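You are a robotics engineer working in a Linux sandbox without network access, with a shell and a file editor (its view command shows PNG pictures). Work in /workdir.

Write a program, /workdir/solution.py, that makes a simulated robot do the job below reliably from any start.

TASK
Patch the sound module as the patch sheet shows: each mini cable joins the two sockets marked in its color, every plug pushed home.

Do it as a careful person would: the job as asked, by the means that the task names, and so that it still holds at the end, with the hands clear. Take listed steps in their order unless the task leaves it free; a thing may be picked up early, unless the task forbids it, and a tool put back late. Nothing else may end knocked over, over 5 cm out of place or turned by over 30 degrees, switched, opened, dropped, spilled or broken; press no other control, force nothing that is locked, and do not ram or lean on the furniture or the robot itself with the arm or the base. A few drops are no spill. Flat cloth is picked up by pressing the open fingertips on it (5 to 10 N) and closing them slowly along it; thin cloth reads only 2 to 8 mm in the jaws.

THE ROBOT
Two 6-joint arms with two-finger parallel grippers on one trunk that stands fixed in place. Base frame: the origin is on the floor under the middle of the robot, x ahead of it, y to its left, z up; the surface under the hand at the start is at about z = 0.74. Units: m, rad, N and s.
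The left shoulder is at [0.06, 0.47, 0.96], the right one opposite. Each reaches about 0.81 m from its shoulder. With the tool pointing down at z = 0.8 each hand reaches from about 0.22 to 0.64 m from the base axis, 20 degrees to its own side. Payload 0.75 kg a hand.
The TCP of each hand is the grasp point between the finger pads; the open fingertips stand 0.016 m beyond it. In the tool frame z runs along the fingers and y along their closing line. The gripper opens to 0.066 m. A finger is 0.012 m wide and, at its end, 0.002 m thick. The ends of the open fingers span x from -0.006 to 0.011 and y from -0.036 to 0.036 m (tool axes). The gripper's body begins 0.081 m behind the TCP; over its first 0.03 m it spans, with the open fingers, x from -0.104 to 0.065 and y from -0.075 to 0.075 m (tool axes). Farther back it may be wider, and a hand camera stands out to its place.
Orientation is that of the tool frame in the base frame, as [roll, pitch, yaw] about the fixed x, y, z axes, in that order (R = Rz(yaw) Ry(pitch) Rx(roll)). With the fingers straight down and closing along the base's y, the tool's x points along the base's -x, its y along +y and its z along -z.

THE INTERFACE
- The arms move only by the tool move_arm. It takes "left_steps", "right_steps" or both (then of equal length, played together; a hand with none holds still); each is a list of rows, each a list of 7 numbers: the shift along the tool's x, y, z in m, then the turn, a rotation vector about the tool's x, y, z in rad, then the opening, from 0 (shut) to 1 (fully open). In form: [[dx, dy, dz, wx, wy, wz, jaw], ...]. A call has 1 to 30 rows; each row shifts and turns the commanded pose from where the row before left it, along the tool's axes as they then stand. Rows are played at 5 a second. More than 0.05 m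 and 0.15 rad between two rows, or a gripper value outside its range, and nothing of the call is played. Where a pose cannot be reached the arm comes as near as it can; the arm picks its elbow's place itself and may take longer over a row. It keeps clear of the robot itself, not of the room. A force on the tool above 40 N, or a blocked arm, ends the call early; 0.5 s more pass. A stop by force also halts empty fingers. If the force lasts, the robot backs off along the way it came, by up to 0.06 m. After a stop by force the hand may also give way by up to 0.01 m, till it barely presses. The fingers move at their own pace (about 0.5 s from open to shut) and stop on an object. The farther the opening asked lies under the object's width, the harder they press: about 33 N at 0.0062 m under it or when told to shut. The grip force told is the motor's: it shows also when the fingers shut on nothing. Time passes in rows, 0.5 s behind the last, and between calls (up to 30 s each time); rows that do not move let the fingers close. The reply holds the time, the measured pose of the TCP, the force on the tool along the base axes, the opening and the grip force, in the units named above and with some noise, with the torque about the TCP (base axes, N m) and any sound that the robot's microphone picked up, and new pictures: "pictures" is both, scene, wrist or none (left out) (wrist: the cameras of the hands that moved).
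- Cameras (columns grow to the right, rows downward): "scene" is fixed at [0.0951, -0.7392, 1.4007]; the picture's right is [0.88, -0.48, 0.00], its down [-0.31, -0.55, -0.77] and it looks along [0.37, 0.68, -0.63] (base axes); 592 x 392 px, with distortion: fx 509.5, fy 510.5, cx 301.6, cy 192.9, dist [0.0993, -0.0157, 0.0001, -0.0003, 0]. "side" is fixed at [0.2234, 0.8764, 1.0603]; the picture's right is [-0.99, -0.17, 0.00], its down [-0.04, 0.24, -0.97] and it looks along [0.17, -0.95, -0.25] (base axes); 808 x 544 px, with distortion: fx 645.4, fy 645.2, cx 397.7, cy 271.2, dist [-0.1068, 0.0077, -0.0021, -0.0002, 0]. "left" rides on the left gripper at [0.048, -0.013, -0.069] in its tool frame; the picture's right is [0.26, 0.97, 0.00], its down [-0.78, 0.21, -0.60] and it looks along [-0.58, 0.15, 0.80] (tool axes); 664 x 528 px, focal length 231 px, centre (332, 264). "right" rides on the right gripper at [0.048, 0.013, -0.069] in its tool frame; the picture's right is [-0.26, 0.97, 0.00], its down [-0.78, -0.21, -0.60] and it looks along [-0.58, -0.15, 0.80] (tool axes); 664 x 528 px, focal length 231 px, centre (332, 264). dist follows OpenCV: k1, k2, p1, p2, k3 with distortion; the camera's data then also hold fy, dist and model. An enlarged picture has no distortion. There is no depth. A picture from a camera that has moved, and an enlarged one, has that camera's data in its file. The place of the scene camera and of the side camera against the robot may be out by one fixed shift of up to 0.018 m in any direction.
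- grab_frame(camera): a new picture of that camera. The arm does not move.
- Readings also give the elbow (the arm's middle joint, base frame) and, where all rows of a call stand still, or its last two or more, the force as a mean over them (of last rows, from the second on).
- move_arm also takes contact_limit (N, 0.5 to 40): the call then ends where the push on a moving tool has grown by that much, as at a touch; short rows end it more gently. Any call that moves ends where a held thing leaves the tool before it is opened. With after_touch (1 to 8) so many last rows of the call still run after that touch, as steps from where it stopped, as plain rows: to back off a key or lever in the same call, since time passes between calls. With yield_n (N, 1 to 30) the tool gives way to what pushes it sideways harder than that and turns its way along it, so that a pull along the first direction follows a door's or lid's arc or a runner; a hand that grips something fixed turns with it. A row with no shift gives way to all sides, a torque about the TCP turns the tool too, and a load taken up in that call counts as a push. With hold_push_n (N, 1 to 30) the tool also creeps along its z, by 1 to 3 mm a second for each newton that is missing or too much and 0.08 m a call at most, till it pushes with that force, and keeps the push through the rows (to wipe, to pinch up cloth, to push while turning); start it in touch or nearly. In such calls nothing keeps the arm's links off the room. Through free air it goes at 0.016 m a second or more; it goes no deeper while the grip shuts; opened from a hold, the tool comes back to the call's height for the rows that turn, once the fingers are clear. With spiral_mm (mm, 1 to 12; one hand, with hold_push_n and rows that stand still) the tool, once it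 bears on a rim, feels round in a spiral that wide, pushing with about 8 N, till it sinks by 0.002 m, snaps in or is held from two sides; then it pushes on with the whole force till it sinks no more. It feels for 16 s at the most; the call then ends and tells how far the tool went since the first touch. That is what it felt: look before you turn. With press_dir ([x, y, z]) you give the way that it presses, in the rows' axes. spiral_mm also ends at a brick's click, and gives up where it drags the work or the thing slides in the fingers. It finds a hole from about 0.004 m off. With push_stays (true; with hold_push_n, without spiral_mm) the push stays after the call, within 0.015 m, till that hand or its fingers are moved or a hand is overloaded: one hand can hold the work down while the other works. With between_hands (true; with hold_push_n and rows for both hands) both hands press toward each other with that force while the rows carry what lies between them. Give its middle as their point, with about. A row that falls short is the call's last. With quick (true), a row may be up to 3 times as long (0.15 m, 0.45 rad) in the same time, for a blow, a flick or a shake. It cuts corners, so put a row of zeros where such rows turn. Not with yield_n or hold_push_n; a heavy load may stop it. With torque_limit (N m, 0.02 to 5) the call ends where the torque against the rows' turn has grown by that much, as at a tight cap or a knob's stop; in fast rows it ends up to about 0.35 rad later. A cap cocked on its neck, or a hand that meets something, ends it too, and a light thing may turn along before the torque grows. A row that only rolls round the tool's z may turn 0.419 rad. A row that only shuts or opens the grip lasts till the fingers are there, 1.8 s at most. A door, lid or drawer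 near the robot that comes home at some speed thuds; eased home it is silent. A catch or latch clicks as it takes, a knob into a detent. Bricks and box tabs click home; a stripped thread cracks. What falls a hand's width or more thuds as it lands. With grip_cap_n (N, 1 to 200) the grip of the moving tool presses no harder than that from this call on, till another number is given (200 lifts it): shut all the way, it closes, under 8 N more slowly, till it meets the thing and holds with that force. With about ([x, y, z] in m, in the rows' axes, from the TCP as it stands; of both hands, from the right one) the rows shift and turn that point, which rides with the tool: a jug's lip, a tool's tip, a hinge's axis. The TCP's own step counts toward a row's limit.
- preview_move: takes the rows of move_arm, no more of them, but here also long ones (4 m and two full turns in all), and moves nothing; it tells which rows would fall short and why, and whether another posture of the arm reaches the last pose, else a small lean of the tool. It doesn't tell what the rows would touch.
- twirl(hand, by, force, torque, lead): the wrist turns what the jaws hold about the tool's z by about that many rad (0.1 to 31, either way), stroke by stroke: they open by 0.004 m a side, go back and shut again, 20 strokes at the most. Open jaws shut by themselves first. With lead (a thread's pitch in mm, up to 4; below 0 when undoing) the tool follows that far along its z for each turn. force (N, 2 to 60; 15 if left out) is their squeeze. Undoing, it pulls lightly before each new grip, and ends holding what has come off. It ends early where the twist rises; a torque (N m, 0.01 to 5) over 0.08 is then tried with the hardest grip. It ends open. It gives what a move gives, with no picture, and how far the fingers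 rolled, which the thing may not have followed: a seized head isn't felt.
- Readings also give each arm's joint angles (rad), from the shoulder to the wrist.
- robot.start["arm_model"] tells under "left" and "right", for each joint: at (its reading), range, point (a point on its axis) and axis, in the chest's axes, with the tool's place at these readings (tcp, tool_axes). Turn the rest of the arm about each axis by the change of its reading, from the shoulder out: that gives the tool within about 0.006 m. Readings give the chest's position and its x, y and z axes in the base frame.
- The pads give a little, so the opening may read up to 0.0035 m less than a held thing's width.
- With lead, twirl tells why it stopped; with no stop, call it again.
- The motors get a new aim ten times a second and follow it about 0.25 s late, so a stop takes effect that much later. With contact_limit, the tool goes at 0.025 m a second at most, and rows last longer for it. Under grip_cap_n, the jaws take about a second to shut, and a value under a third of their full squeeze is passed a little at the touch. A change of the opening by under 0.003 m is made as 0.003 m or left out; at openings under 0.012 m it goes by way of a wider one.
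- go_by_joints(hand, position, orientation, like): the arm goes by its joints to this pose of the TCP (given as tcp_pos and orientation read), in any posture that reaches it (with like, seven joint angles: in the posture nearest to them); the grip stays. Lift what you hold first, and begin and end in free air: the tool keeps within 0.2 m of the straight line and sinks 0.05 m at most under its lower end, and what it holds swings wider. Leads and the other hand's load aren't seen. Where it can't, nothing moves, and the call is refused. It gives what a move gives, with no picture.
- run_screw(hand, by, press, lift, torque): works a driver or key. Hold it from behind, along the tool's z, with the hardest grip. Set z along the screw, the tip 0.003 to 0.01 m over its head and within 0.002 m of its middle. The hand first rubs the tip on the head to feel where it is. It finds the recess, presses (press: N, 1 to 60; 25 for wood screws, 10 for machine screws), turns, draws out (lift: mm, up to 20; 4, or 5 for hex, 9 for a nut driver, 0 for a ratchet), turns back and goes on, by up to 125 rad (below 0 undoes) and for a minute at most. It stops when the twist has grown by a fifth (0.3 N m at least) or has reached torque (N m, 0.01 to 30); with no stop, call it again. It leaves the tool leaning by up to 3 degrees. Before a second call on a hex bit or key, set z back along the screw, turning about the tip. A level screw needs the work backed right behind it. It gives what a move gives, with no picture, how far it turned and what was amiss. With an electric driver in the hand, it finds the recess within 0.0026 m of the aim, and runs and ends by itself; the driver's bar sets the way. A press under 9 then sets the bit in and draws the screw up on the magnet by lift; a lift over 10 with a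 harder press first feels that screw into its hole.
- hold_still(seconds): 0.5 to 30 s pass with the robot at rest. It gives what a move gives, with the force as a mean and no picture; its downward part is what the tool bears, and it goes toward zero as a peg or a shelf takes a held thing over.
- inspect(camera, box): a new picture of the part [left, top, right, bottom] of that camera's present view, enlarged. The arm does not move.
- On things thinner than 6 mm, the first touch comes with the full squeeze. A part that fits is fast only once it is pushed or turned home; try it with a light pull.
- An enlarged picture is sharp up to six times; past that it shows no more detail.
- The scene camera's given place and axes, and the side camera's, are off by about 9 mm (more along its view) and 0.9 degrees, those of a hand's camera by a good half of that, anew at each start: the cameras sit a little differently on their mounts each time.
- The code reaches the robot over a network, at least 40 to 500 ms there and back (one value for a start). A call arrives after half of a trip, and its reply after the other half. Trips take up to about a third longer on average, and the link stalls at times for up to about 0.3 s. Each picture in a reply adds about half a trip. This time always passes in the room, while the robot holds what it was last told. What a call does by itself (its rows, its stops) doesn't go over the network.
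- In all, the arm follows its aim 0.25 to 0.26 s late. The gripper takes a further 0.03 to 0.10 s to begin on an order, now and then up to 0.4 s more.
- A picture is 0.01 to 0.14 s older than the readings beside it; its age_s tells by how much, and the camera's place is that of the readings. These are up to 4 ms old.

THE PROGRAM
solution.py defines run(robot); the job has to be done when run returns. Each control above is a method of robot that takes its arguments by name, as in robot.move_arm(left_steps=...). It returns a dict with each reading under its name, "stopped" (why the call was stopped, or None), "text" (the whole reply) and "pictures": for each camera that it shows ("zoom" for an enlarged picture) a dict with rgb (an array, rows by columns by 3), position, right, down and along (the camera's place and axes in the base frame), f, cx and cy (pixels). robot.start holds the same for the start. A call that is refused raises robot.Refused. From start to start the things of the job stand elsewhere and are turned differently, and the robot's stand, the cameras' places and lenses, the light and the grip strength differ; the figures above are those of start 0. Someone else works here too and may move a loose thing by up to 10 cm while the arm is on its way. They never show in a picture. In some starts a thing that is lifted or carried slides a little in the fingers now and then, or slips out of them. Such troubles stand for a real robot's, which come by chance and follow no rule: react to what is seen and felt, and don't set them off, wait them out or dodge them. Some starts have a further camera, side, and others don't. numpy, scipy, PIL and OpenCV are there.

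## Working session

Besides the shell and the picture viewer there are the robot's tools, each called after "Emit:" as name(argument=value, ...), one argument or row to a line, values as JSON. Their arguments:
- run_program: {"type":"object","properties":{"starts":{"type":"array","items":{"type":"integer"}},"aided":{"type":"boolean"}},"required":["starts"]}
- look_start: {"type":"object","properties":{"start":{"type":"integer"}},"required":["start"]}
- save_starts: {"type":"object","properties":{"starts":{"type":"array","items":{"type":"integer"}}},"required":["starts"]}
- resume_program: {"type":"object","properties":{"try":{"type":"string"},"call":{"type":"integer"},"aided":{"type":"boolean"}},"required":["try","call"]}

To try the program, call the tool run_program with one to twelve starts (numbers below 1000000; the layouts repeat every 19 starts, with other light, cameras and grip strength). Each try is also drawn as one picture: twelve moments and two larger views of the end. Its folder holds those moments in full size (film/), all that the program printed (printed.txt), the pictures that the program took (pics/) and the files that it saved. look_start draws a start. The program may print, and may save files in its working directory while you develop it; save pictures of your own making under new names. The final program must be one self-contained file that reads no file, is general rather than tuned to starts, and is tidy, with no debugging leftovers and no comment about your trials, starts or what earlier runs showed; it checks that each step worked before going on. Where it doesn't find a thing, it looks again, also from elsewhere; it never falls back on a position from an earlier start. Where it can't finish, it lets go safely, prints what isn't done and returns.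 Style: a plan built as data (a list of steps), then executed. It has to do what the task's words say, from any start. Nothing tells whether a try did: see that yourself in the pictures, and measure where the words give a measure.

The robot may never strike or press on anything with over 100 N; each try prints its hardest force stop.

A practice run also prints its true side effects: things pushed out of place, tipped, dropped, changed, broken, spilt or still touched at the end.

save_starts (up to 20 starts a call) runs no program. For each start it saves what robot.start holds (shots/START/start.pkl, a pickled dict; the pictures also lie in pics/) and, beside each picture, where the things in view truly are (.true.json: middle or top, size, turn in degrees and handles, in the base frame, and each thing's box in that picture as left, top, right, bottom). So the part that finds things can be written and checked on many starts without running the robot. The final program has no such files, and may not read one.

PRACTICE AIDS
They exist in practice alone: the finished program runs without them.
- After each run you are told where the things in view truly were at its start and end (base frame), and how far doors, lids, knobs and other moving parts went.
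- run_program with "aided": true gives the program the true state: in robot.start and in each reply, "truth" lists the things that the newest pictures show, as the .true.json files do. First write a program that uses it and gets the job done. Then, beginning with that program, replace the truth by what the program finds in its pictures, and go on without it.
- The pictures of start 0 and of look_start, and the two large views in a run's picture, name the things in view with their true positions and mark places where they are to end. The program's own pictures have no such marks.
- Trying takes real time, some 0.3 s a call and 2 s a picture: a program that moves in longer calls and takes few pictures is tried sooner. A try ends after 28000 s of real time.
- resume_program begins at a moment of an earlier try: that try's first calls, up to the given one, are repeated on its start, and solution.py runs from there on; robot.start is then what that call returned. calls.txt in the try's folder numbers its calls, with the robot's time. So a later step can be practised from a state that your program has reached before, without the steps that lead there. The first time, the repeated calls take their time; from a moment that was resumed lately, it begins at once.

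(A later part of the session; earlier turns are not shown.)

```bash
cd /workdir && cat src/g_rig.py src/h_survey.py
```

```text
# ------------------------------------------------------------ moving, looking

ROW_SHIFT, ROW_TURN, CALL_ROWS = 0.047, 0.142, 30
CABLE_REACH = 0.225
DETOURS = sorted(itertools.product((0, 0.03, 0.07, 0.12, -0.04), (0, 0.04, 0.08, 0.13)), key=length)


class Rig:
    """Both arms: straight moves, routes around obstacles, pushes, grips and pictures."""

    def __init__(self, robot, world):
        self.robot, self.world = robot, world
        self.arms = [Arm(name, robot.start) for name in HANDS]
        self.dropped = {}

    def other(self, arm):
        return self.arms[arm is self.arms[0]]

    def read(self, reply):
        for arm in self.arms:
            arm.read(reply)
        return reply

    def check_grips(self):
        lost = [arm for arm in self.arms if arm.grip and arm.opening < 0.004]
        for arm in lost:
            colour, arm.grip = arm.grip.colour, None
            self.dropped[colour] = arm.pose[:3, 3]
        if lost:
            raise Trouble(f"the {colour} cable slipped out of the {lost[0].name} hand")

    def command(self, aims, **options):
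        """One call of move_arm through joint commands for some arms; returns its reply."""
        rows = {arm.name + "_steps": [[*row, arm.jaw] for row in arm.steps(aim).tolist()] for arm, aim in aims.items()}
        reply = self.read(self.robot.move_arm(**rows, **options))
        for arm, aim in aims.items():
            arm.lead = np.zeros(6) if reply["stopped"] else aim[-1] - arm.joints
        return reply

    def play(self, tracks, pace=0.85, eased=False, **options):
        """Play joint tracks of equal length, one for each moving arm.

        pace is the share of full speed. An eased move starts and ends softly, so that cables swing little.
        """
        aims = {arm: arm.aims(track) for arm, track in tracks.items()}
        steps = np.array([arm.steps(aim) for arm, aim in aims.items()])
        sizes = np.maximum(length(steps[..., :3]) / ROW_SHIFT, length(steps[..., 3:]) / ROW_TURN).max(0)
        way = np.r_[0, np.cumsum(sizes + 1e-9)]
        rows = way[-1] / pace * (np.pi / 2 if eased else 1)
        calls = int(rows / CALL_ROWS) + 1
        shares = np.linspace(0, 1, int(rows / calls) + 2)
        for done in range(calls):
            marks = way[-1] * (done + (np.sin(shares * np.pi / 2) ** 2 if eased else shares)) / calls
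            reply = self.command({arm: np.transpose([np.interp(marks, way, joint) for joint in aim.T])
                                  for arm, aim in aims.items()}, **options)
            astray = max(abs(arm.lead).max() for arm in aims)
            for arm in aims:
                arm.lead = arm.lead.clip(-JOINT_PLAY, JOINT_PLAY)
            self.check_grips()
            if reply["stopped"] or astray > 0.15:
                raise Trouble(f"a move ended early ({reply['stopped'] or 'it fell short'})")

    def track(self, arm, poses):
        """Joints through poses that begin near the present one."""
        joints, margin = arm.solve(poses)
        if margin.min() < -0.12 or abs(np.diff([arm.joints, *joints], axis=0)).max() > 0.6:
            raise Trouble(f"the {arm.name} hand cannot go straight there")
        return joints

    def straight(self, arm, pose, pace=0.6, **options):
        """Move the tool along a straight line."""
        self.play({arm: self.track(arm, blend(arm.pose, pose, np.linspace(0, 1, 13)[1:]))}, pace, **options)

    def press(self, arm, poses, forces):
        """Go through poses, one a row, with the joints wound up to push straight down with these forces."""
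        aims = arm.aims(self.track(arm, poses)) + np.outer([0, *forces], arm.give(-Z))
        reply = self.command({arm: aims})
        self.check_grips()
        return reply

    def tether(self, places):
        """The length spanned by a cable that is held at both ends, for the hands at these places."""
        ends = [place for arm, place in zip(self.arms, places) if arm.grip]
        held = [arm.grip.colour for arm in self.arms if arm.grip]
        ends += [self.world.socket(socket) + 0.02 * Z for socket, colour in self.world.seated.items() if colour in held]
        return length(ends[0] - ends[1]) if len(ends) == 2 else np.zeros(len(places[0]))

    def way(self, arm, goal, detour, floor):
        """The way to joint angles, bowed up and inward by a detour: joints, places, and its lack of room."""
        parts = np.linspace(0, 1, 25)
        joints = arm.joints + np.outer(parts, goal - arm.joints)
        poses = arm.links(joints)[0]
        if any(detour):
            bow = np.sin(np.pi * parts)[:, None] ** 0.7
            poses = shift(bow * (detour[0] * Z + detour[1] * level(arm.shoulder - poses[:, :3, 3]))) @ poses
            joints, margin = arm.solve(poses)
            if margin.min() < min(0, margin[0]) - 0.02 or abs(np.diff(joints, axis=0)).max() > 0.45:
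                return joints, poses[:, :3, 3], np.inf
        lack = shortfall(self.world.gaps(arm, joints), 0.035) + shortfall(poses[:, 2, 3] - floor, 0)
        return joints, poses[:, :3, 3], lack

    def route(self, goals, floor=0.0):
        """Move arms to joint goals by the least detours that keep them clear, and above a floor."""
        way = functools.cache(lambda arm, detour: self.way(arm, goals.get(arm, arm.joints), detour, floor))
        choices = itertools.product(*(DETOURS if arm in goals else DETOURS[:1] for arm in self.arms))
        least, best = 0.025, None
        for detours in sorted(choices, key=lambda detours: length(detours).sum()):
            tracks, places, lacks = zip(*map(way, self.arms, detours))
            lack = sum(lacks) + shortfall(CABLE_REACH - self.tether(places), 0)
            if lack < least:
                lack += shortfall(gap_between(self.arms, tracks), 0.04)
            if lack < least:
                least, best = lack, tracks
            if least < 0.003:
                break
        if best is None:
            raise Trouble("there is no clear way for the hands")
        self.play({arm: track[1:] for arm, track in zip(self.arms, best) if arm in goals},
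                  eased=any(arm.grip for arm in goals))

    def cheapest(self, arm, poses, costs, what, room=0.03, further=lambda joints: 0):
        """The joints of the reachable pose that costs least, obstacles and further costs included."""
        joints, margin = arm.solve(poses)
        costs = costs + cramp(margin)
        best = np.argsort(costs)[:150]
        costs = costs[best] + 2 * crowding(self.world.gaps(arm, joints[best]), room).sum(-1) + further(joints[best])
        if costs.min() == np.inf:
            raise Trouble(f"the {arm.name} hand cannot reach {what}")
        return joints[best[costs.argmin()]]

    def wait(self, seconds):
        self.read(self.robot.hold_still(seconds=seconds))
        self.check_grips()

    def set_jaw(self, arm, opening, **options):
        """Open or shut the fingers where the hand stands."""
        arm.jaw = opening / FULL_OPENING
        self.command({arm: np.array([arm.joints + arm.lead] * 2)}, **options)

    def look(self, arm, target=None, size=0.0):
        """A picture from the hand, enlarged to about size metres around a target; fingers marked as hidden."""
        if target is None:
            picture = Picture(self.robot.grab_frame(camera=arm.name)["pictures"][arm.name])
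        else:
            point, lens = carry(inverse(arm.pose @ arm.mount), target), arm.lens
            half = lens.size / 2 * min(1, size * lens.focus / max(point[2], 0.05) / lens.size[1])
            middle = np.clip(lens.pixel(point), half, lens.size - half)
            box = np.r_[middle - half, middle + half].round().astype(int).tolist()
            picture = Picture(self.robot.inspect(camera=arm.name, box=box)["pictures"]["zoom"])
            for sign in [-arm.side] if arm.grip else [-1, 1]:
                picture.hide(carry(inverse(arm.mount), finger_corners(arm.opening, sign)))
        picture.pose = arm.pose @ arm.mount
        return picture


def cramp(margin):
    """A cost for postures near the joints' limits; infinite beyond them."""
    return np.where(margin > 0, (1 - margin / 0.25).clip(0) ** 2, np.inf)


# ------------------------------------------------------------- finding things

def levelled(camera, board, slope=0.0):
    """A board's pose in the base frame, with the tilt error of the camera's pose taken out."""
    seen = camera @ board
    up = seen[:3, :3] @ (np.sin(slope), 0, np.cos(slope))
    return shift(camera[:3, 3]) @ frame(aligning(up, Z)) @ shift(-camera[:3, 3]) @ seen


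def plugs_in(picture, colour, plane, spread, swing, scales, slack):
    """Plugs of a colour in a picture, as frames in the base frame; plane is where to expect them."""
    likeness, plane = picture.likeness(colour), inverse(picture.pose) @ plane
    fits = [fit_plug(picture, likeness, plug, plane, slack)
            for plug in spot_plugs(picture, likeness, plane, spread, swing, scales)]
    return [picture.pose @ plug for plug, share in sorted(fits, key=lambda fit: -fit[1])
            if share > 0.58 and abs(carry(inverse(plane), on_axis(plug, PLUG_MIDDLE))[2]) < 0.06 + slack[0] / 3]


class Survey:
    """Finds the module, the sheet and the loose cables with the hands' cameras."""

    def __init__(self, rig):
        self.rig, self.world, self.arms = rig, rig.world, rig.arms
        self.lying = {}

    def view(self, arm, target, distance, pitch=0.0):
        """Joints that point the hand at a target from a distance, near the wished pitch."""
        turns, tilts, rolls, ways = combinations(np.arange(-90, 91, 15) * DEG, np.arange(-15, 46, 7.5) * DEG,
                                                 np.arange(-90, 91, 30) * DEG, distance * np.array([1, 1.2, 1.45]))
        poses = frame(attitude(turns, pitch + tilts, rolls), target) @ shift(np.outer(-ways, Z) - 0.02 * X)
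        wished = attitude(0, pitch)
        costs = 3 * length(poses[:, :3, 2] - wished[:, 2]) + length(poses[:, :3, 0] - wished[:, 0]) + 2 * ways / distance
        return self.rig.cheapest(arm, poses, costs, "a view", room=0.06)

    def find_module(self):
        """Find the panel from above, and see where each camera sits on its hand."""
        guess, panels, unseen = shift((0.43, 0, PANEL_Z)), [], list(self.arms)
        for pitch, x in ((8, 0.32), (-5, 0.3), (25, 0.34), (15, 0.26)):
            self.rig.route({arm: arm.solve(frame(attitude(0, pitch * DEG), (x, 0.13 * arm.side, 1.1)))[0]
                            for arm in self.arms})
            for arm in self.arms:
                picture = self.rig.look(arm)
                mount = find_mount(picture, arm.mount, arm.opening) if arm in unseen else None
                if mount is not None:
                    arm.mount = mount
                    unseen.remove(arm)
                camera = arm.pose @ arm.mount
                panel = PANEL.find(picture, inverse(camera) @ guess, 0.17)
                if panel is not None:
                    panels.append(levelled(camera, panel))
            if len(panels) >= 2 and not unseen:
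                break
        if unseen or not panels or np.ptp(panels, axis=0)[:3, 3].max() > 0.06:
            raise Trouble("the module was not seen clearly")
        self.world.place_panel(panels)

    def read_sheet(self):
        """Find the sheet behind the module and read which sockets each colour joins."""
        guess = frame(about(Y, -SHEET_SLOPE), self.world.panel[:3, 3] + (0.22, 0, 0.135))
        self.world.sheet = guess @ shift(0.04 * Z)
        for arm in sorted(self.arms, key=lambda arm: -arm.side * guess[1, 3]) * 2:
            other = self.rig.other(arm)
            self.rig.route({arm: self.view(arm, guess[:3, 3], 0.36, 60 * DEG), other: other.home})
            picture = self.rig.look(arm, guess[:3, 3] - 0.02 * Z, 0.46)
            sheet = SHEET.find(picture, inverse(picture.pose) @ guess, 0.13)
            if sheet is None:
                continue
            guess = levelled(picture.pose, sheet, SHEET_SLOPE)
            guess[2, 3] = TABLE_Z - SHEET_FOOT * np.sin(SHEET_SLOPE)
            self.world.sheet = guess
            discs = picture.pixel(carry(sheet, SHEET.dots[:, None] + 0.004 * about(Z, np.arange(6))[..., 0]))
            if not (picture.shows(discs) & picture.clear(discs)).all():
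                continue
            shares = {colour: sample(picture.likeness(colour), discs).mean(1) for colour in COLOURS}
            wiring = {colour: [socket for socket, part in zip(SOCKETS, share) if part > 0.6]
                      for colour, share in shares.items() if share.max() > 0.6}
            if wiring and all(len(sockets) == 2 for sockets in wiring.values()):
                self.world.wiring = wiring
                return
        raise Trouble("the patch sheet could not be read")

    def places(self):
        """Places to search: beside the module first, then all around it and on it."""
        return [carry(self.world.panel, (x, y, TABLE_Z - PANEL_Z))
                for x, y in ((-0.05, 0.3), (-0.05, -0.3), (-0.15, 0.2), (-0.15, -0.2), (-0.15, 0), (0.08, 0.27),
                             (0.08, -0.27), (-0.14, 0.42), (-0.14, -0.42), (0.03, 0.45), (0.03, -0.45), (0, 0.08), (0, -0.08))]

    def note_plugs(self, picture, colour, place, spread, scales):
        """The plugs of a colour that lie around a place; remembers where they are."""
        plane = shift([*place[:2], TABLE_Z + 0.008])
        plugs = plugs_in(picture, colour, plane, spread, np.pi, scales, (0.015, 0.15))[:2]
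        if plugs:
            self.lying[colour] = np.mean([on_axis(plug, PLUG_MIDDLE) for plug in plugs], 0)
        return plugs

    def find_cables(self):
        """Look at the table on both sides of the module and note where the plugs lie."""
        places = dict(zip(self.arms, self.places()))
        self.rig.route({arm: self.view(arm, place, 0.3, 5 * DEG) for arm, place in places.items()})
        for arm, place in places.items():
            picture = self.rig.look(arm, place, 0.46)
            for colour in self.world.wiring:
                self.note_plugs(picture, colour, place, 0.24, (1,))

    def search(self, colour):
        """Look for a cable where it fell or last lay, then all around; yields pictures and the plugs in them."""
        known = [self.rig.dropped.pop(colour, None), self.lying.get(colour)]
        for place in [place for place in known if place is not None] + self.places():
            place = np.array([*place[:2], TABLE_Z])
            arm = min(self.arms, key=lambda arm: length(place - arm.shoulder))
            other = self.rig.other(arm)
            over_module = (abs(carry(inverse(self.world.panel), place)[:2]) < (0.13, 0.19)).all()
            arm.jaw = other.jaw = 1.0
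            self.rig.route({arm: self.view(arm, place, 0.22 if over_module else 0.15), other: other.home})
            picture = self.rig.look(arm, place, 0.26)
            plugs = self.note_plugs(picture, colour, place, 0.16, (1, 1.2))
            if plugs:
                yield picture, plugs
```

```bash
cd /workdir && cat src/i_hold.py
```

```text
# ------------------------------------------------------------- holding plugs

class Hold:
    """A way to hold a plug.

    angle is that between the fingers and the pin, which leans toward the camera; the fingers
    meet the axis so far back from the pin's tip, and so deep along their own length.
    """

    def __init__(self, angle, back, depth):
        self.angle, self.back = np.asarray(angle), back
        self.point = np.array([FINGER_MIDDLE, 0, FINGER_END - depth])

    def tool(self, plug, closing):
        """Tool poses that hold the plug so, with the fingers closing nearest to the given directions."""
        axis, angle = plug[:3, 2], self.angle[..., None]
        y = unit(closing - np.multiply.outer(closing @ axis, axis))
        z = axis * np.cos(angle) + np.cross(axis, y) * np.sin(angle)
        axes = np.stack(np.broadcast_arrays(np.cross(y, z), y, z), -1)
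        return frame(axes, on_axis(plug, self.back) - axes @ self.point)

    def plug(self):
        """The plug's frame in the tool frame."""
        return plug_frame(self.point, about(Y, self.angle)[:, 2], self.back)


# Holds for plugging in; the flatter ones reach farther.
INSERTS = [Hold(angle * DEG, 0.033, 0.011) for angle in (48, 52, 56)]
PICK_DEPTH, NARROW, LEAN = 0.0033, 0.024, 21 * DEG
HANGING_Z, HANGING_LENGTH = 1.0, 0.295


class Grip:
    """What a hand holds: a cable's colour and the plug's frame in the tool frame."""

    def __init__(self, colour, plug):
        self.colour, self.plug = colour, plug

    def fit_to_insert(self):
        """Whether the plug sits deep in the fingers, by the rear of its barrel, at a usable angle."""
        place, axis = carry(inverse(self.plug), INSERTS[0].point), self.plug[:3, 2]
        return (length(place[:2]) < 0.0055 and 0.026 < -place[2] < 0.041
                and 39 * DEG < np.arctan2(axis[0], axis[2]) < 64 * DEG and abs(axis[1]) < 0.35)


def leaned(plug, arm, back):
    """The plug as if leaning sideways: a hand set to that passes its top bracket beside the cable."""
    outward = level(plug[:3, 3] - arm.shoulder)
    return plug_frame(on_axis(plug, back), about(outward, LEAN * arm.side) @ plug[:3, 2], back)


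def laid_flat(plug, back):
    return plug_frame(on_axis(plug, back), level(plug[:3, 2]), back)


def facing(plug):
    """A frame at the plug's middle with x along its pin and z toward the origin, as far as that goes."""
    middle, x = on_axis(plug, PLUG_MIDDLE), plug[:3, 2]
    y = unit(np.cross(x, middle))
    return frame(np.transpose([x, y, np.cross(x, y)]), middle)


def fit_grip(arm, picture):
    """Measure in a picture how the plug sits in the fingers; tells whether it was seen."""
    tool, likeness = inverse(arm.mount), picture.likeness(arm.grip.colour)
    between = tool @ frame(about(X, np.pi / 2))
    best = 0.5
    for start in [arm.grip.plug @ shift(slide * Z) for slide in (0, -0.006, 0.006)]:
        plug, share = fit_plug(picture, likeness, tool @ start, between, (0.002, 0.2))
        if share > best:
            best, arm.grip.plug = share, arm.mount @ plug
        if share > 0.72:
            break
    g = arm.grip.plug; print('   grip', round(best, 2), (carry(inverse(g), INSERTS[0].point) * 1e3).round(1), np.degrees(np.arctan2(g[:2, 2], g[2, 2])).round(1))  # DEV
    return best > 0.5


class Handling:
    """Picks a cable up and passes its ends between the hands till both hold them fit to plug in."""

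    def __init__(self, rig, survey):
        self.rig, self.survey, self.world, self.arms = rig, survey, rig.world, rig.arms

    def sight(self, arm, colour, plug, spread):
        """The plug that is expected about there, as the hand sees it now. Looks again, and wider."""
        for spread in (spread, 0.06, 0.11):
            picture = self.rig.look(arm, on_axis(plug, PLUG_MIDDLE), 2 * spread + 0.06)
            plane = picture.pose @ facing(inverse(picture.pose) @ plug)
            scales = (0.64, 0.8, 1, 1.25, 1.55) if spread > 0.04 else (0.88, 1, 1.14)
            seen = plugs_in(picture, colour, plane, spread, 36 * DEG, scales, (spread, 0.2))
            if seen:
                return min(seen, key=lambda seen: length(seen[:3, 3] - plug[:3, 3]))
            print('   not seen', spread)  # DEV
            self.rig.wait(1)
        raise Trouble(f"the {colour} plug is not where it was expected")

    def grasp(self, arm, colour, plug, hold, shaped, distances, spread, tolerance, **closing):
        """Home in on a plug by sight, stopping short by the distances in turn, and shut the fingers.

        shaped turns the plug as it is seen into the plug that the hand is set to.
        """
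        across = arm.pose[:3, 1]
        for distance in distances:
            plug, spread = self.sight(arm, colour, plug, spread), 0.025
            pose = hold.tool(shaped(plug), across)
            miss = inverse(arm.pose) @ pose
            offset = (carry(miss, hold.point) - hold.point) / tolerance
            print('   grasp', distance, (offset * tolerance * 1e3).round(1), np.degrees(rotation_vector(miss)).round(1), plug[:3, 2].round(2), arm.force)  # DEV
            if length(offset) < 1 and length(rotation_vector(miss)) < 5 * DEG:
                break
            self.rig.straight(arm, retracted(pose, distance), pace=0.45)
        if length(offset) > 2.5:
            raise Trouble(f"the {colour} plug does not keep still")
        self.rig.set_jaw(arm, 0, **closing)
        print('   shut', round(arm.opening, 4), arm.force)  # DEV
        if not 0.006 < arm.opening < 0.0135:
            raise Trouble(f"the {arm.name} hand missed the {colour} plug")
        arm.grip = Grip(colour, hold.plug())

    def see_grip(self, arm):
        picture = self.rig.look(arm, carry(arm.pose, on_axis(arm.grip.plug, 0.022)), 0.06)
        return fit_grip(arm, picture)

    # ---- picking a cable off the table

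    def pick_options(self, picture, plug):
        """For each hand its best way to pick a lying plug, as (cost, arm, plug, hold, pose)."""
        rolls, angles, backs = combinations(np.arange(-30, 31, 10) * DEG, np.arange(60, 121, 10) * DEG, (0.022, 0.027, 0.032))
        across = unit(np.cross(Z, plug[:3, 2]))
        poses = Hold(angles, backs, PICK_DEPTH).tool(laid_flat(plug, PLUG_MIDDLE), about(plug[:3, 2], rolls) @ -across)
        along, aside = combinations(np.linspace(-0.009, 0.009, 13), np.r_[-0.015:-0.0065:0.001, 0.007:0.0155:0.001])
        under_fingers = on_axis(plug, backs[:, None] + along) + np.outer(aside, across) - 0.003 * Z
        cables = np.max([picture.likeness(colour) for colour in COLOURS], 0)
        clutter = (sample(cables, picture.pixel(carry(inverse(picture.pose), under_fingers))) > 0.6).mean(1)
        for arm in self.arms:
            joints, margin = arm.solve(poses)
            costs = (6 * rolls ** 2 + 3 * (angles - np.pi / 2) ** 2 + 30 * abs(backs - PLUG_MIDDLE) + 15 * clutter
                     + crowding(self.world.gaps(arm, joints, NARROW)[:, 1:], 0.025).sum(1)
                     + cramp(np.minimum(margin, arm.solve(retracted(poses, 0.07))[1])) + length(plug[:3, 3] - arm.shoulder))
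            best = costs.argmin()
            yield costs[best], arm, plug, Hold(angles[best], backs[best], PICK_DEPTH), poses[best]

    def pick(self, colour):
        """Find the cable, pick it up by one of its plugs and lift it till the other one hangs free."""
        for picture, plugs in self.survey.search(colour):
            options = [option for plug in plugs for option in self.pick_options(picture, plug)]
            cost, arm, plug, hold, pose = min(options, key=lambda option: option[0])
            print('   pick', [round(o[0], 2) for o in options], arm.name, plug[:3, 3].round(3), np.degrees(hold.angle), hold.back)  # DEV
            if cost < 12:
                break
        else:
            raise Trouble(f"no {colour} plug was found within reach")
        other = self.rig.other(arm)
        arm.jaw = NARROW / FULL_OPENING
        self.rig.route({arm: arm.solve(retracted(pose, 0.06))[0], other: other.home})
        self.grasp(arm, colour, plug, hold, lambda plug: laid_flat(plug, hold.back), (0.02, 0, 0, 0, 0), 0.025,
                   (0.004, 0.005, 0.0015), grip_cap_n=14)
        self.rig.straight(arm, shift(0.06 * Z) @ arm.pose, pace=0.35, grip_cap_n=200)
        self.lift(arm)

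    def lift(self, arm):
        """Raise the held end, as nearly straight up as the arm can, till the cable hangs clear."""
        outward = level(arm.pose[:3, 3] - arm.shoulder)
        pitches, reaches = combinations(np.arange(0, 91, 10) * DEG, np.arange(-0.15, 0.151, 0.03))
        poses = frame(about(np.cross(outward, Z), pitches) @ arm.pose[:3, :3],
                      (*arm.pose[:2, 3], HANGING_Z + 0.26) + np.outer(reaches, outward))
        self.rig.route({arm: self.rig.cheapest(arm, poses, pitches + 15 * abs(reaches), "up")})

    # ---- taking the hanging end

    def presenting(self, arm, hanging):
        """Joints that hold the cable's end so that its other plug hangs at a place."""
        turns, pitches, rolls = combinations(np.arange(-100, -19, 10) * DEG * arm.side, np.arange(40, 101, 10) * DEG,
                                             np.arange(-165, 166, 15) * DEG)
        axes = attitude(turns, pitches, rolls)
        leaving = axes @ -arm.grip.plug[:3, 2]
        cable_end = hanging + np.outer(HANGING_LENGTH - 0.035 * leaving[:, 2], Z) - 0.045 * leaving * (1, 1, 0)
        poses = frame(axes, cable_end - axes @ on_axis(arm.grip.plug, PLUG_END))
        costs = 4 * (leaving[:, 2] - 0.15).clip(0) + abs(turns + 65 * DEG * arm.side) + abs(pitches - 70 * DEG)
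        return self.rig.cheapest(arm, poses, costs, "the middle", further=lambda joints: 0.5 * abs(joints - arm.joints).max(1))

    def approach(self, arm, plug, hold, distance):
        """Joints that stand a distance short of holding a hanging plug, on the arm's own side of it."""
        turns = np.arange(-40, 41, 10) * DEG
        closing = about(Z, turns) @ np.cross(Z, level(plug[:3, 3] - arm.shoulder))
        poses = hold.tool(leaned(plug, arm, hold.back), closing)
        costs = abs(turns) + 3 * cramp(arm.solve(poses)[1] / 1.6)
        return self.rig.cheapest(arm, retracted(poses, distance), costs, "the hanging plug")

    def take_hanging(self, holds):
        """Let the cable hang from one hand, and take its free end with the other in its given hold."""
        taker, holder = sorted(self.arms, key=lambda arm: (bool(arm.grip), bool(arm.grip) and arm.grip.fit_to_insert()))
        place, hold = np.array([0.31, 0.02 * holder.side, HANGING_Z]), holds[taker]
        plug, goal = plug_frame(place, -Z, PLUG_MIDDLE), self.presenting(holder, place)
        ready = self.approach(taker, plug, hold, 0.12)
        if taker.grip:
            self.rig.straight(holder, shift(0.04 * Z) @ retracted(holder.pose, 0.03))
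            self.rig.route({holder: goal, taker: self.approach(taker, shift(0.04 * Z) @ plug, hold, 0.01)})
            taker.grip = None
            self.rig.set_jaw(taker, FULL_OPENING)
            self.rig.straight(taker, taker.links(ready)[0])
        else:
            taker.jaw = 1.0
            self.rig.route({holder: goal, taker: ready}, floor=HANGING_Z + 0.24)
        self.rig.wait(2)
        self.grasp(taker, holder.grip.colour, plug, hold, lambda plug: leaned(plug, taker, hold.back),
                   (0.03,) + (0,) * 8, 0.07, (0.0022, 0.0055, 0.0022))
        if not (self.see_grip(taker) and taker.grip.fit_to_insert()):
            raise Trouble(f"the {taker.grip.colour} plug sits badly in the {taker.name} hand")

    def lay_down(self):
        """Let go of a held cable, low over the table beside the module."""
        for arm in sorted(self.arms, key=lambda arm: arm.pose[2, 3]):
            if arm.grip and not self.rig.other(arm).grip and arm.grip.colour not in self.world.seated.values():
                self.lift(arm)
                place = self.survey.places()[arm.side < 0]
                for distance in (0.3, 0.04):
                    self.rig.route({arm: self.survey.view(arm, place, distance)})
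            if arm.grip:
                self.rig.dropped[arm.grip.colour], arm.grip = arm.pose[:3, 3], None
                self.rig.set_jaw(arm, NARROW)
                self.rig.straight(arm, retracted(arm.pose, 0.06))
```

```bash
cd /workdir && cat src/j_socket.py src/k_job.py src/l_run.py dev/hook.py dev/d1.py
```

```text
# ---------------------------------------------------------------- plugging in

End = collections.namedtuple("End", "arm socket hold")


class Patching:
    """Puts held plugs into their sockets, and takes seated ones out again."""

    def __init__(self, rig, handling):
        self.rig, self.handling, self.world, self.arms = rig, handling, rig.world, rig.arms
        self.panel_seen = None

    def seat(self, arm, socket, held):
        """The cost of the best tool pose that has a held plug home in a socket, and that pose."""
        headings, upright = np.arange(-110, 111, 5) * DEG, aligning(held[:3, 2], -Z)
        axes = about(Z, headings - np.arctan2(upright[1, 2], upright[0, 2])) @ upright
        poses = frame(axes, self.world.socket(socket) - PIN * Z - axes @ held[:3, 3])
        joints, margins = arm.solve(np.array([poses, shift(0.035 * Z) @ poses, retracted(poses, 0.03), retracted(poses, 0.08)]))
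        gaps = self.world.gaps(arm, joints[::2], 0.02, self.world.boxes(but=socket)).min(0)
        costs = (2 * crowding(gaps, 0.025).sum(1) + 3 * cramp(margins.min(0) / 1.6)
                 + 0.5 * (headings - joints[0, :, 0]) ** 2 + 0.3 * headings ** 2)
        return costs.min(), poses[costs.argmin()]

    def share_out(self, sockets):
        """A cable's ends, the harder one first: the left socket goes to the left hand."""
        ends = []
        for arm, socket in zip(self.arms, sorted(sockets, key=lambda socket: socket[::-1])):
            costs = [self.seat(arm, socket, hold.plug())[0] + 6 * hold.angle for hold in INSERTS]
            ends.append((min(costs), End(arm, socket, INSERTS[np.argmin(costs)])))
        return [end for cost, end in sorted(ends, key=lambda end: -end[0])]

    def waiting(self, end, busy, postures):
        """Joints that hold the cable's second end ready, clear of the postures of the busy hand."""
        places = np.transpose(combinations(np.arange(-0.12, 0.031, 0.03), np.arange(-0.12, 0.121, 0.03), (0.12, 0.15, 0.18)))
        poses = shift(places) @ self.seat(end.arm, end.socket, end.hold.plug())[1]
        span = length(poses[:, :3, 3] - busy.links(postures[-1])[0][:3, 3])

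        def nearness(joints):
            gaps = np.min([gap_between((end.arm, busy), (joints, posture)) for posture in postures], 0)
            return 100 * (0.06 - gaps).clip(0)

        return self.rig.cheapest(end.arm, poses, 5 * length(places) + 100 * (span - 0.2).clip(0), "a place to wait", further=nearness)

    def hover(self, end, held, other_end):
        """Bring a hand over its socket, with the panel in view, and the other one out of its way."""
        arm, other = end.arm, other_end.arm
        cost, pose = self.seat(arm, end.socket, held)
        if cost == np.inf:
            raise Trouble(f"the {arm.name} hand cannot reach its socket")
        over = arm.solve(shift(0.08 * Z - 0.06 * level(pose[:3, 2])) @ pose)[0]
        aside = self.waiting(other_end, arm, (over, arm.solve(pose)[0])) if other.grip else other.home
        self.rig.route({arm: over, other: aside})

    def see_panel(self, arm, socket):
        """Find the panel afresh in a wide picture; notices when the module has been moved."""
        for spread in (0.05, 0.15):
            picture = self.rig.look(arm, self.world.socket(socket) + 0.02 * Z, 0.3 + spread)
            seen = PANEL.find(picture, inverse(picture.pose) @ self.world.panel, spread)
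            if seen is not None:
                self.panel_seen = picture.pose @ seen
                print('   panel', ((self.panel_seen - self.world.panel)[:3, 3] * 1e3).round(1), PANEL.last[1], round(PANEL.last[2], 2))  # DEV
                if length(carry(self.panel_seen, PANEL.dot(socket)) - self.world.socket(socket)) < 0.04:
                    return
                self.world.place_panel([levelled(picture.pose, seen)])
                raise Trouble("the module has moved")
        raise Trouble("the panel was not seen")

    def pin(self, arm, socket):
        """The held plug's frame relative to its socket, as the panel was last seen."""
        return inverse(self.panel_seen @ shift(PANEL.dot(socket))) @ arm.pose @ arm.grip.plug

    def see_pin(self, arm, socket):
        """The same from a new picture of the plug and the panel."""
        target = (carry(self.panel_seen, PANEL.dot(socket)) + carry(arm.pose, arm.grip.plug[:3, 3])) / 2
        for size, spread in ((0.14, 0.015), (0.3, 0.02)):
            picture = self.rig.look(arm, target, size)
            seen = PANEL.find(picture, inverse(picture.pose) @ self.panel_seen, spread)
            if seen is not None:
                self.panel_seen = picture.pose @ seen
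                fit_grip(arm, picture)
                p = self.pin(arm, socket); print('   pin', (p[:3, 3] * 1e3).round(1), np.degrees(p[:2, 2]).round(1), PANEL.last[1], round(PANEL.last[2], 2), arm.force)  # DEV
                return self.pin(arm, socket)
        raise Trouble("the panel was lost from sight")

    def shifted(self, arm, ways):
        """The tool's pose, shifted along the panel's axes."""
        return shift(np.asarray(ways) @ self.world.panel[:3, :3].T) @ arm.pose

    def line_up(self, arm, socket):
        """By sight, bring the pin's tip just over the socket with the plug square to the panel."""
        pin = self.pin(arm, socket)
        for height in (0.03, 0.01) + (0.003,) * 6:
            tip = carry(arm.pose, arm.grip.plug[:3, 3])
            turn = aligning(arm.pose[:3, :3] @ arm.grip.plug[:3, 2], -self.panel_seen[:3, 2])
            pose = shift(tip) @ frame(turn) @ shift(-tip) @ arm.pose
            way = height * Z - pin[:3, 3]
            self.rig.straight(arm, shift(self.world.panel[:3, :3] @ way) @ pose, pace=0.4)
            self.panel_seen = shift((self.world.panel - self.panel_seen)[:3, :3] @ way) @ self.panel_seen
            pin = self.see_pin(arm, socket)
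            if not arm.grip.fit_to_insert():
                raise Trouble(f"the {arm.grip.colour} plug has shifted in the {arm.name} hand")
            if length(pin[:2, 3]) < 0.0011 and pin[2, 3] < 0.006 and length(pin[:2, 2]) < 3 * DEG:
                break
        return pin

    def enter(self, arm, socket, pin):
        """Lower the pin into the socket; where it lands on the rim, feel round for the hole."""
        ways = np.outer((0.5, 1, 1), -pin[:3, 3]) - np.outer((0, 0.002, 0.006), Z)
        self.rig.press(arm, self.shifted(arm, ways), (0, 0, 0))
        for radius in (0.0012, 0.0025, None):
            pin = self.see_pin(arm, socket)
            if pin[2, 3] < -0.002 and length(pin[:2, 3]) < 0.002:
                return pin
            if radius is None or length(pin[:2, 3]) > 0.008:
                raise Trouble(f"the {arm.grip.colour} plug did not find its socket")
            circle = radius * about(Z, np.arange(9) * np.pi / 4)[..., 0]
            self.rig.press(arm, self.shifted(arm, [0 * X, *circle, 0 * X] - pin[:3, 3] - 0.001 * Z), [4] * 11)

    def push_home(self, arm, socket, pin):
        """Push the entered plug till it snaps in; the second push is harder."""
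        for force in (30, 38):
            ways = np.outer((0.4, 0.8, 1, 1, 1, 1, 1), -(PIN + pin[2, 3]) * Z)
            reply = self.rig.press(arm, self.shifted(arm, ways), force * np.array([0.25, 0.6, 1, 1, 1, 0.5, 0]))
            print('   push', force, reply['stopped'], 'snap' in reply['text'], arm.force)  # DEV
            snapped = "snap" in reply["text"]
            pin = self.see_pin(arm, socket)
            if snapped or pin[2, 3] < 0.0007 - PIN:
                return
        raise Trouble(f"the {arm.grip.colour} plug did not go home")

    def plug_in(self, end, other_end):
        """Carry the held plug over its socket, push it home, let go and back away."""
        arm, socket = end.arm, end.socket
        self.hover(end, arm.grip.plug, other_end)
        self.see_panel(arm, socket)
        self.push_home(arm, socket, self.enter(arm, socket, self.line_up(arm, socket)))
        self.world.seated[socket], arm.grip = arm.grip.colour, None
        self.rig.set_jaw(arm, NARROW)
        self.rig.straight(arm, retracted(arm.pose, 0.08), pace=0.4)

    def unplug(self, end, other_end):
        """Take a seated plug by its barrel and pull it straight out."""
        arm, socket, colour = end.arm, end.socket, self.world.seated[end.socket]
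        arm.jaw = NARROW / FULL_OPENING
        self.hover(end, end.hold.plug(), other_end)
        self.see_panel(arm, socket)
        plug = self.panel_seen @ plug_frame(PANEL.dot(socket), -Z, PIN)
        self.handling.grasp(arm, colour, plug, end.hold, lambda seen: plug_frame(seen[:3, 3], plug[:3, 2]),
                            (0.04, 0.01, 0, 0, 0, 0), 0.025, (0.0022, 0.004, 0.0022))
        start = arm.pose[2, 3]
        for force in (18, 27, 36):
            self.rig.press(arm, self.shifted(arm, np.outer((0.4, 0.8, 1, 1), PIN * Z)), -force * np.array([0.3, 0.7, 1, 1]))
            if arm.pose[2, 3] > start + PIN:
                del self.world.seated[socket]
                self.rig.straight(arm, shift(0.05 * Z) @ arm.pose)
                self.handling.see_grip(arm)
                if not other_end.arm.grip:
                    self.handling.lift(arm)
                return
        arm.grip = None
        raise Trouble(f"the {colour} plug does not come out")


# -------------------------------------------------------------------- the job

Step = collections.namedtuple("Step", "subject action arguments", defaults=[()])
PATIENCE = 8


class Job:
    """Builds the plan from the present state of things, and anew after every trouble."""

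    def __init__(self, robot):
        self.world = World()
        self.rig = Rig(robot, self.world)
        self.arms = self.rig.arms
        self.survey = Survey(self.rig)
        self.handling = Handling(self.rig, self.survey)
        self.patching = Patching(self.rig, self.handling)
        self.troubles = collections.Counter()

    def cable_steps(self, colour):
        """The steps that are left for one cable."""
        ends = self.patching.share_out(self.world.wiring[colour])
        other_end = dict(zip(ends, ends[::-1]))
        loose = [end for end in ends if end.socket not in self.world.seated]
        holders = [arm for arm in self.arms if arm.grip and arm.grip.colour == colour]
        unready = [end for end in loose if not (end.arm in holders and end.arm.grip.fit_to_insert())]
        steps = []
        if len(loose) == 1 and unready:
            steps.append(Step(colour, self.patching.unplug, (other_end[loose[0]], loose[0])))
            loose = ends
        elif loose and not holders:
            steps.append(Step(colour, self.handling.pick, (colour,)))
        steps += [Step(colour, self.handling.take_hanging, ({end.arm: end.hold for end in ends},))] * len(unready)
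        return steps + [Step(colour, self.patching.plug_in, (end, other_end[end])) for end in loose]

    def plan(self):
        """The steps that are left; what has given too much trouble is left out."""
        if not self.world.wiring:
            steps = [Step("survey", action) for action in (self.survey.find_module, self.survey.read_sheet, self.survey.find_cables)]
        else:
            steps = [step for colour in self.world.wiring for step in self.cable_steps(colour)]
        return [step for step in steps if self.troubles[step.subject] < PATIENCE]

    def recover(self, subject):
        """Get the hands clear of whatever went wrong, and see what they still hold."""
        for arm in self.arms:
            if arm.grip:
                self.rig.set_jaw(arm, 0, grip_cap_n=200)
                if arm.pose[2, 3] < PANEL_Z + 0.08:
                    self.rig.straight(arm, shift(0.05 * Z) @ arm.pose, pace=0.4)
                self.handling.see_grip(arm)
            elif arm.jaw == 0 or arm.pose[2, 3] < PANEL_Z + 0.08:
                self.rig.set_jaw(arm, max(NARROW, arm.opening), grip_cap_n=200)
                self.rig.straight(arm, retracted(arm.pose, 0.06), pace=0.4)
        if self.troubles[subject] >= PATIENCE:
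            self.handling.lay_down()

    def perform(self, steps):
        """Carry steps out till one goes wrong."""
        for step in steps:
            try:
                step.action(*step.arguments)
            except (Trouble, self.rig.robot.Refused) as trouble:
                print(f"{step.subject}: {trouble}")
                self.troubles[step.subject] += 1
                for _ in range(3):
                    with contextlib.suppress(Trouble, self.rig.robot.Refused):
                        return self.recover(step.subject)
                return

    def finish(self):
        """Let go of everything, park the hands and tell what is not done."""
        self.perform([Step("parking", self.handling.lay_down)])
        for arm in self.arms:
            arm.grip, arm.jaw = None, 1.0
        self.perform([Step("parking", self.rig.route, ({arm: arm.home for arm in self.arms},))])
        if not self.world.wiring:
            print("Not done: the module and its patch sheet could not be made out.")
        for colour, sockets in self.world.wiring.items():
            if not all(socket in self.world.seated for socket in sockets):
                print(f"Not done: the {colour} cable is not patched.")


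def run(robot):
    job = Job(robot)
    while plan := job.plan():
        job.perform(plan)
    job.finish()
import pickle, traceback, time, sys, os
np.set_printoptions(precision=4, suppress=True, linewidth=190)
import builtins
def print(*a, **k):
    with open('out.txt', 'a') as f: builtins.print(*a, file=f, **k)
def snapshot(job):
    return dict(world=dict(vars(job.world)), lying=dict(job.survey.lying), panel_seen=job.patching.panel_seen, dropped=dict(job.rig.dropped),
                arms=[{k: (dict(vars(v)) if k == 'grip' and v else v) for k, v in vars(a).items() if k != 'lens'} for a in job.arms])
class Spy:
    def __init__(s, robot, n=0, start=None):
        s.r, s.n, s.job, s.start, s.Refused, s.t, s.cpu = robot, n, None, start or robot.start, robot.Refused, 0, 0
        pickle.dump(s.start, open('start.pkl', 'wb'))
    def __getattr__(s, name):
        def f(**kw):
            s.n += 1
            r = getattr(s.r, name)(**kw)
            if 'time' in r: s.t = r['time']
            if s.job:
                pickle.dump(dict(n=s.n, t=s.t, name=name, kw=kw, text=r['text'], truth=r.get('truth'), **snapshot(s.job)), open('log.pkl', 'ab'))
            if 'heard' in r['text']: print('   HEARD', s.n, r['text'][r['text'].index('heard'):][:60].split('\n')[0])
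            if r.get('stopped'): print('   STOPPED', s.n, r['stopped'][:200])
            return r
        return f
def traced(obj, spy, names):
    for name in names:
        def wrap(f, name=name):
            def g(*a, **k):
                print(f'[{spy.n} t={spy.t:.0f} cpu={time.process_time():.0f}] {name}', *[(x.arm.name, x.socket, round(float(x.hold.angle) / DEG)) if isinstance(x, End) else x for x in a[:1] if isinstance(x, (str, End))])
                return f(*a, **k)
            return g
        if hasattr(obj, name): setattr(obj, name, wrap(getattr(obj, name)))
STEPS = ['pick', 'take_hanging', 'plug_in', 'unplug', 'recover', 'finish', 'lay_down', 'check']
def spied(spy):
    job = spy.job = Job(spy)
    for o in (job, job.handling, job.patching): traced(o, spy, STEPS)
    return job
def fresh(robot): return spied(Spy(robot))
def resumed(robot, run, n):
    d = '/workdir/runs/' + run + '/'
    job = spied(Spy(robot, n, pickle.load(open(d + 'start.pkl', 'rb'))))
    f = open(d + 'log.pkl', 'rb'); out = open('log.pkl', 'ab')
    while True:
        try: e = pickle.load(f)
        except EOFError: break
        if e['n'] > n: break
        pickle.dump(e, out)
    out.close()
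    vars(job.world).update(e['world']); job.survey.lying = e['lying']; job.patching.panel_seen = e['panel_seen']
    for a, v in zip(job.arms, e['arms']):
        vars(a).update(v)
        if a.grip: a.grip = Grip(**a.grip)
        if 'left_tcp_pos' in robot.start: a.read(robot.start)
    return job
def tb(): print(''.join(traceback.format_exception(sys.exc_info()[1], limit=-4))[-1200:])
def run(robot):
    job = fresh(robot)
    try:
        while (plan := job.plan()) and job.troubles.total() < 5:
            job.perform(plan)
        job.finish()
    except Exception: tb()
```

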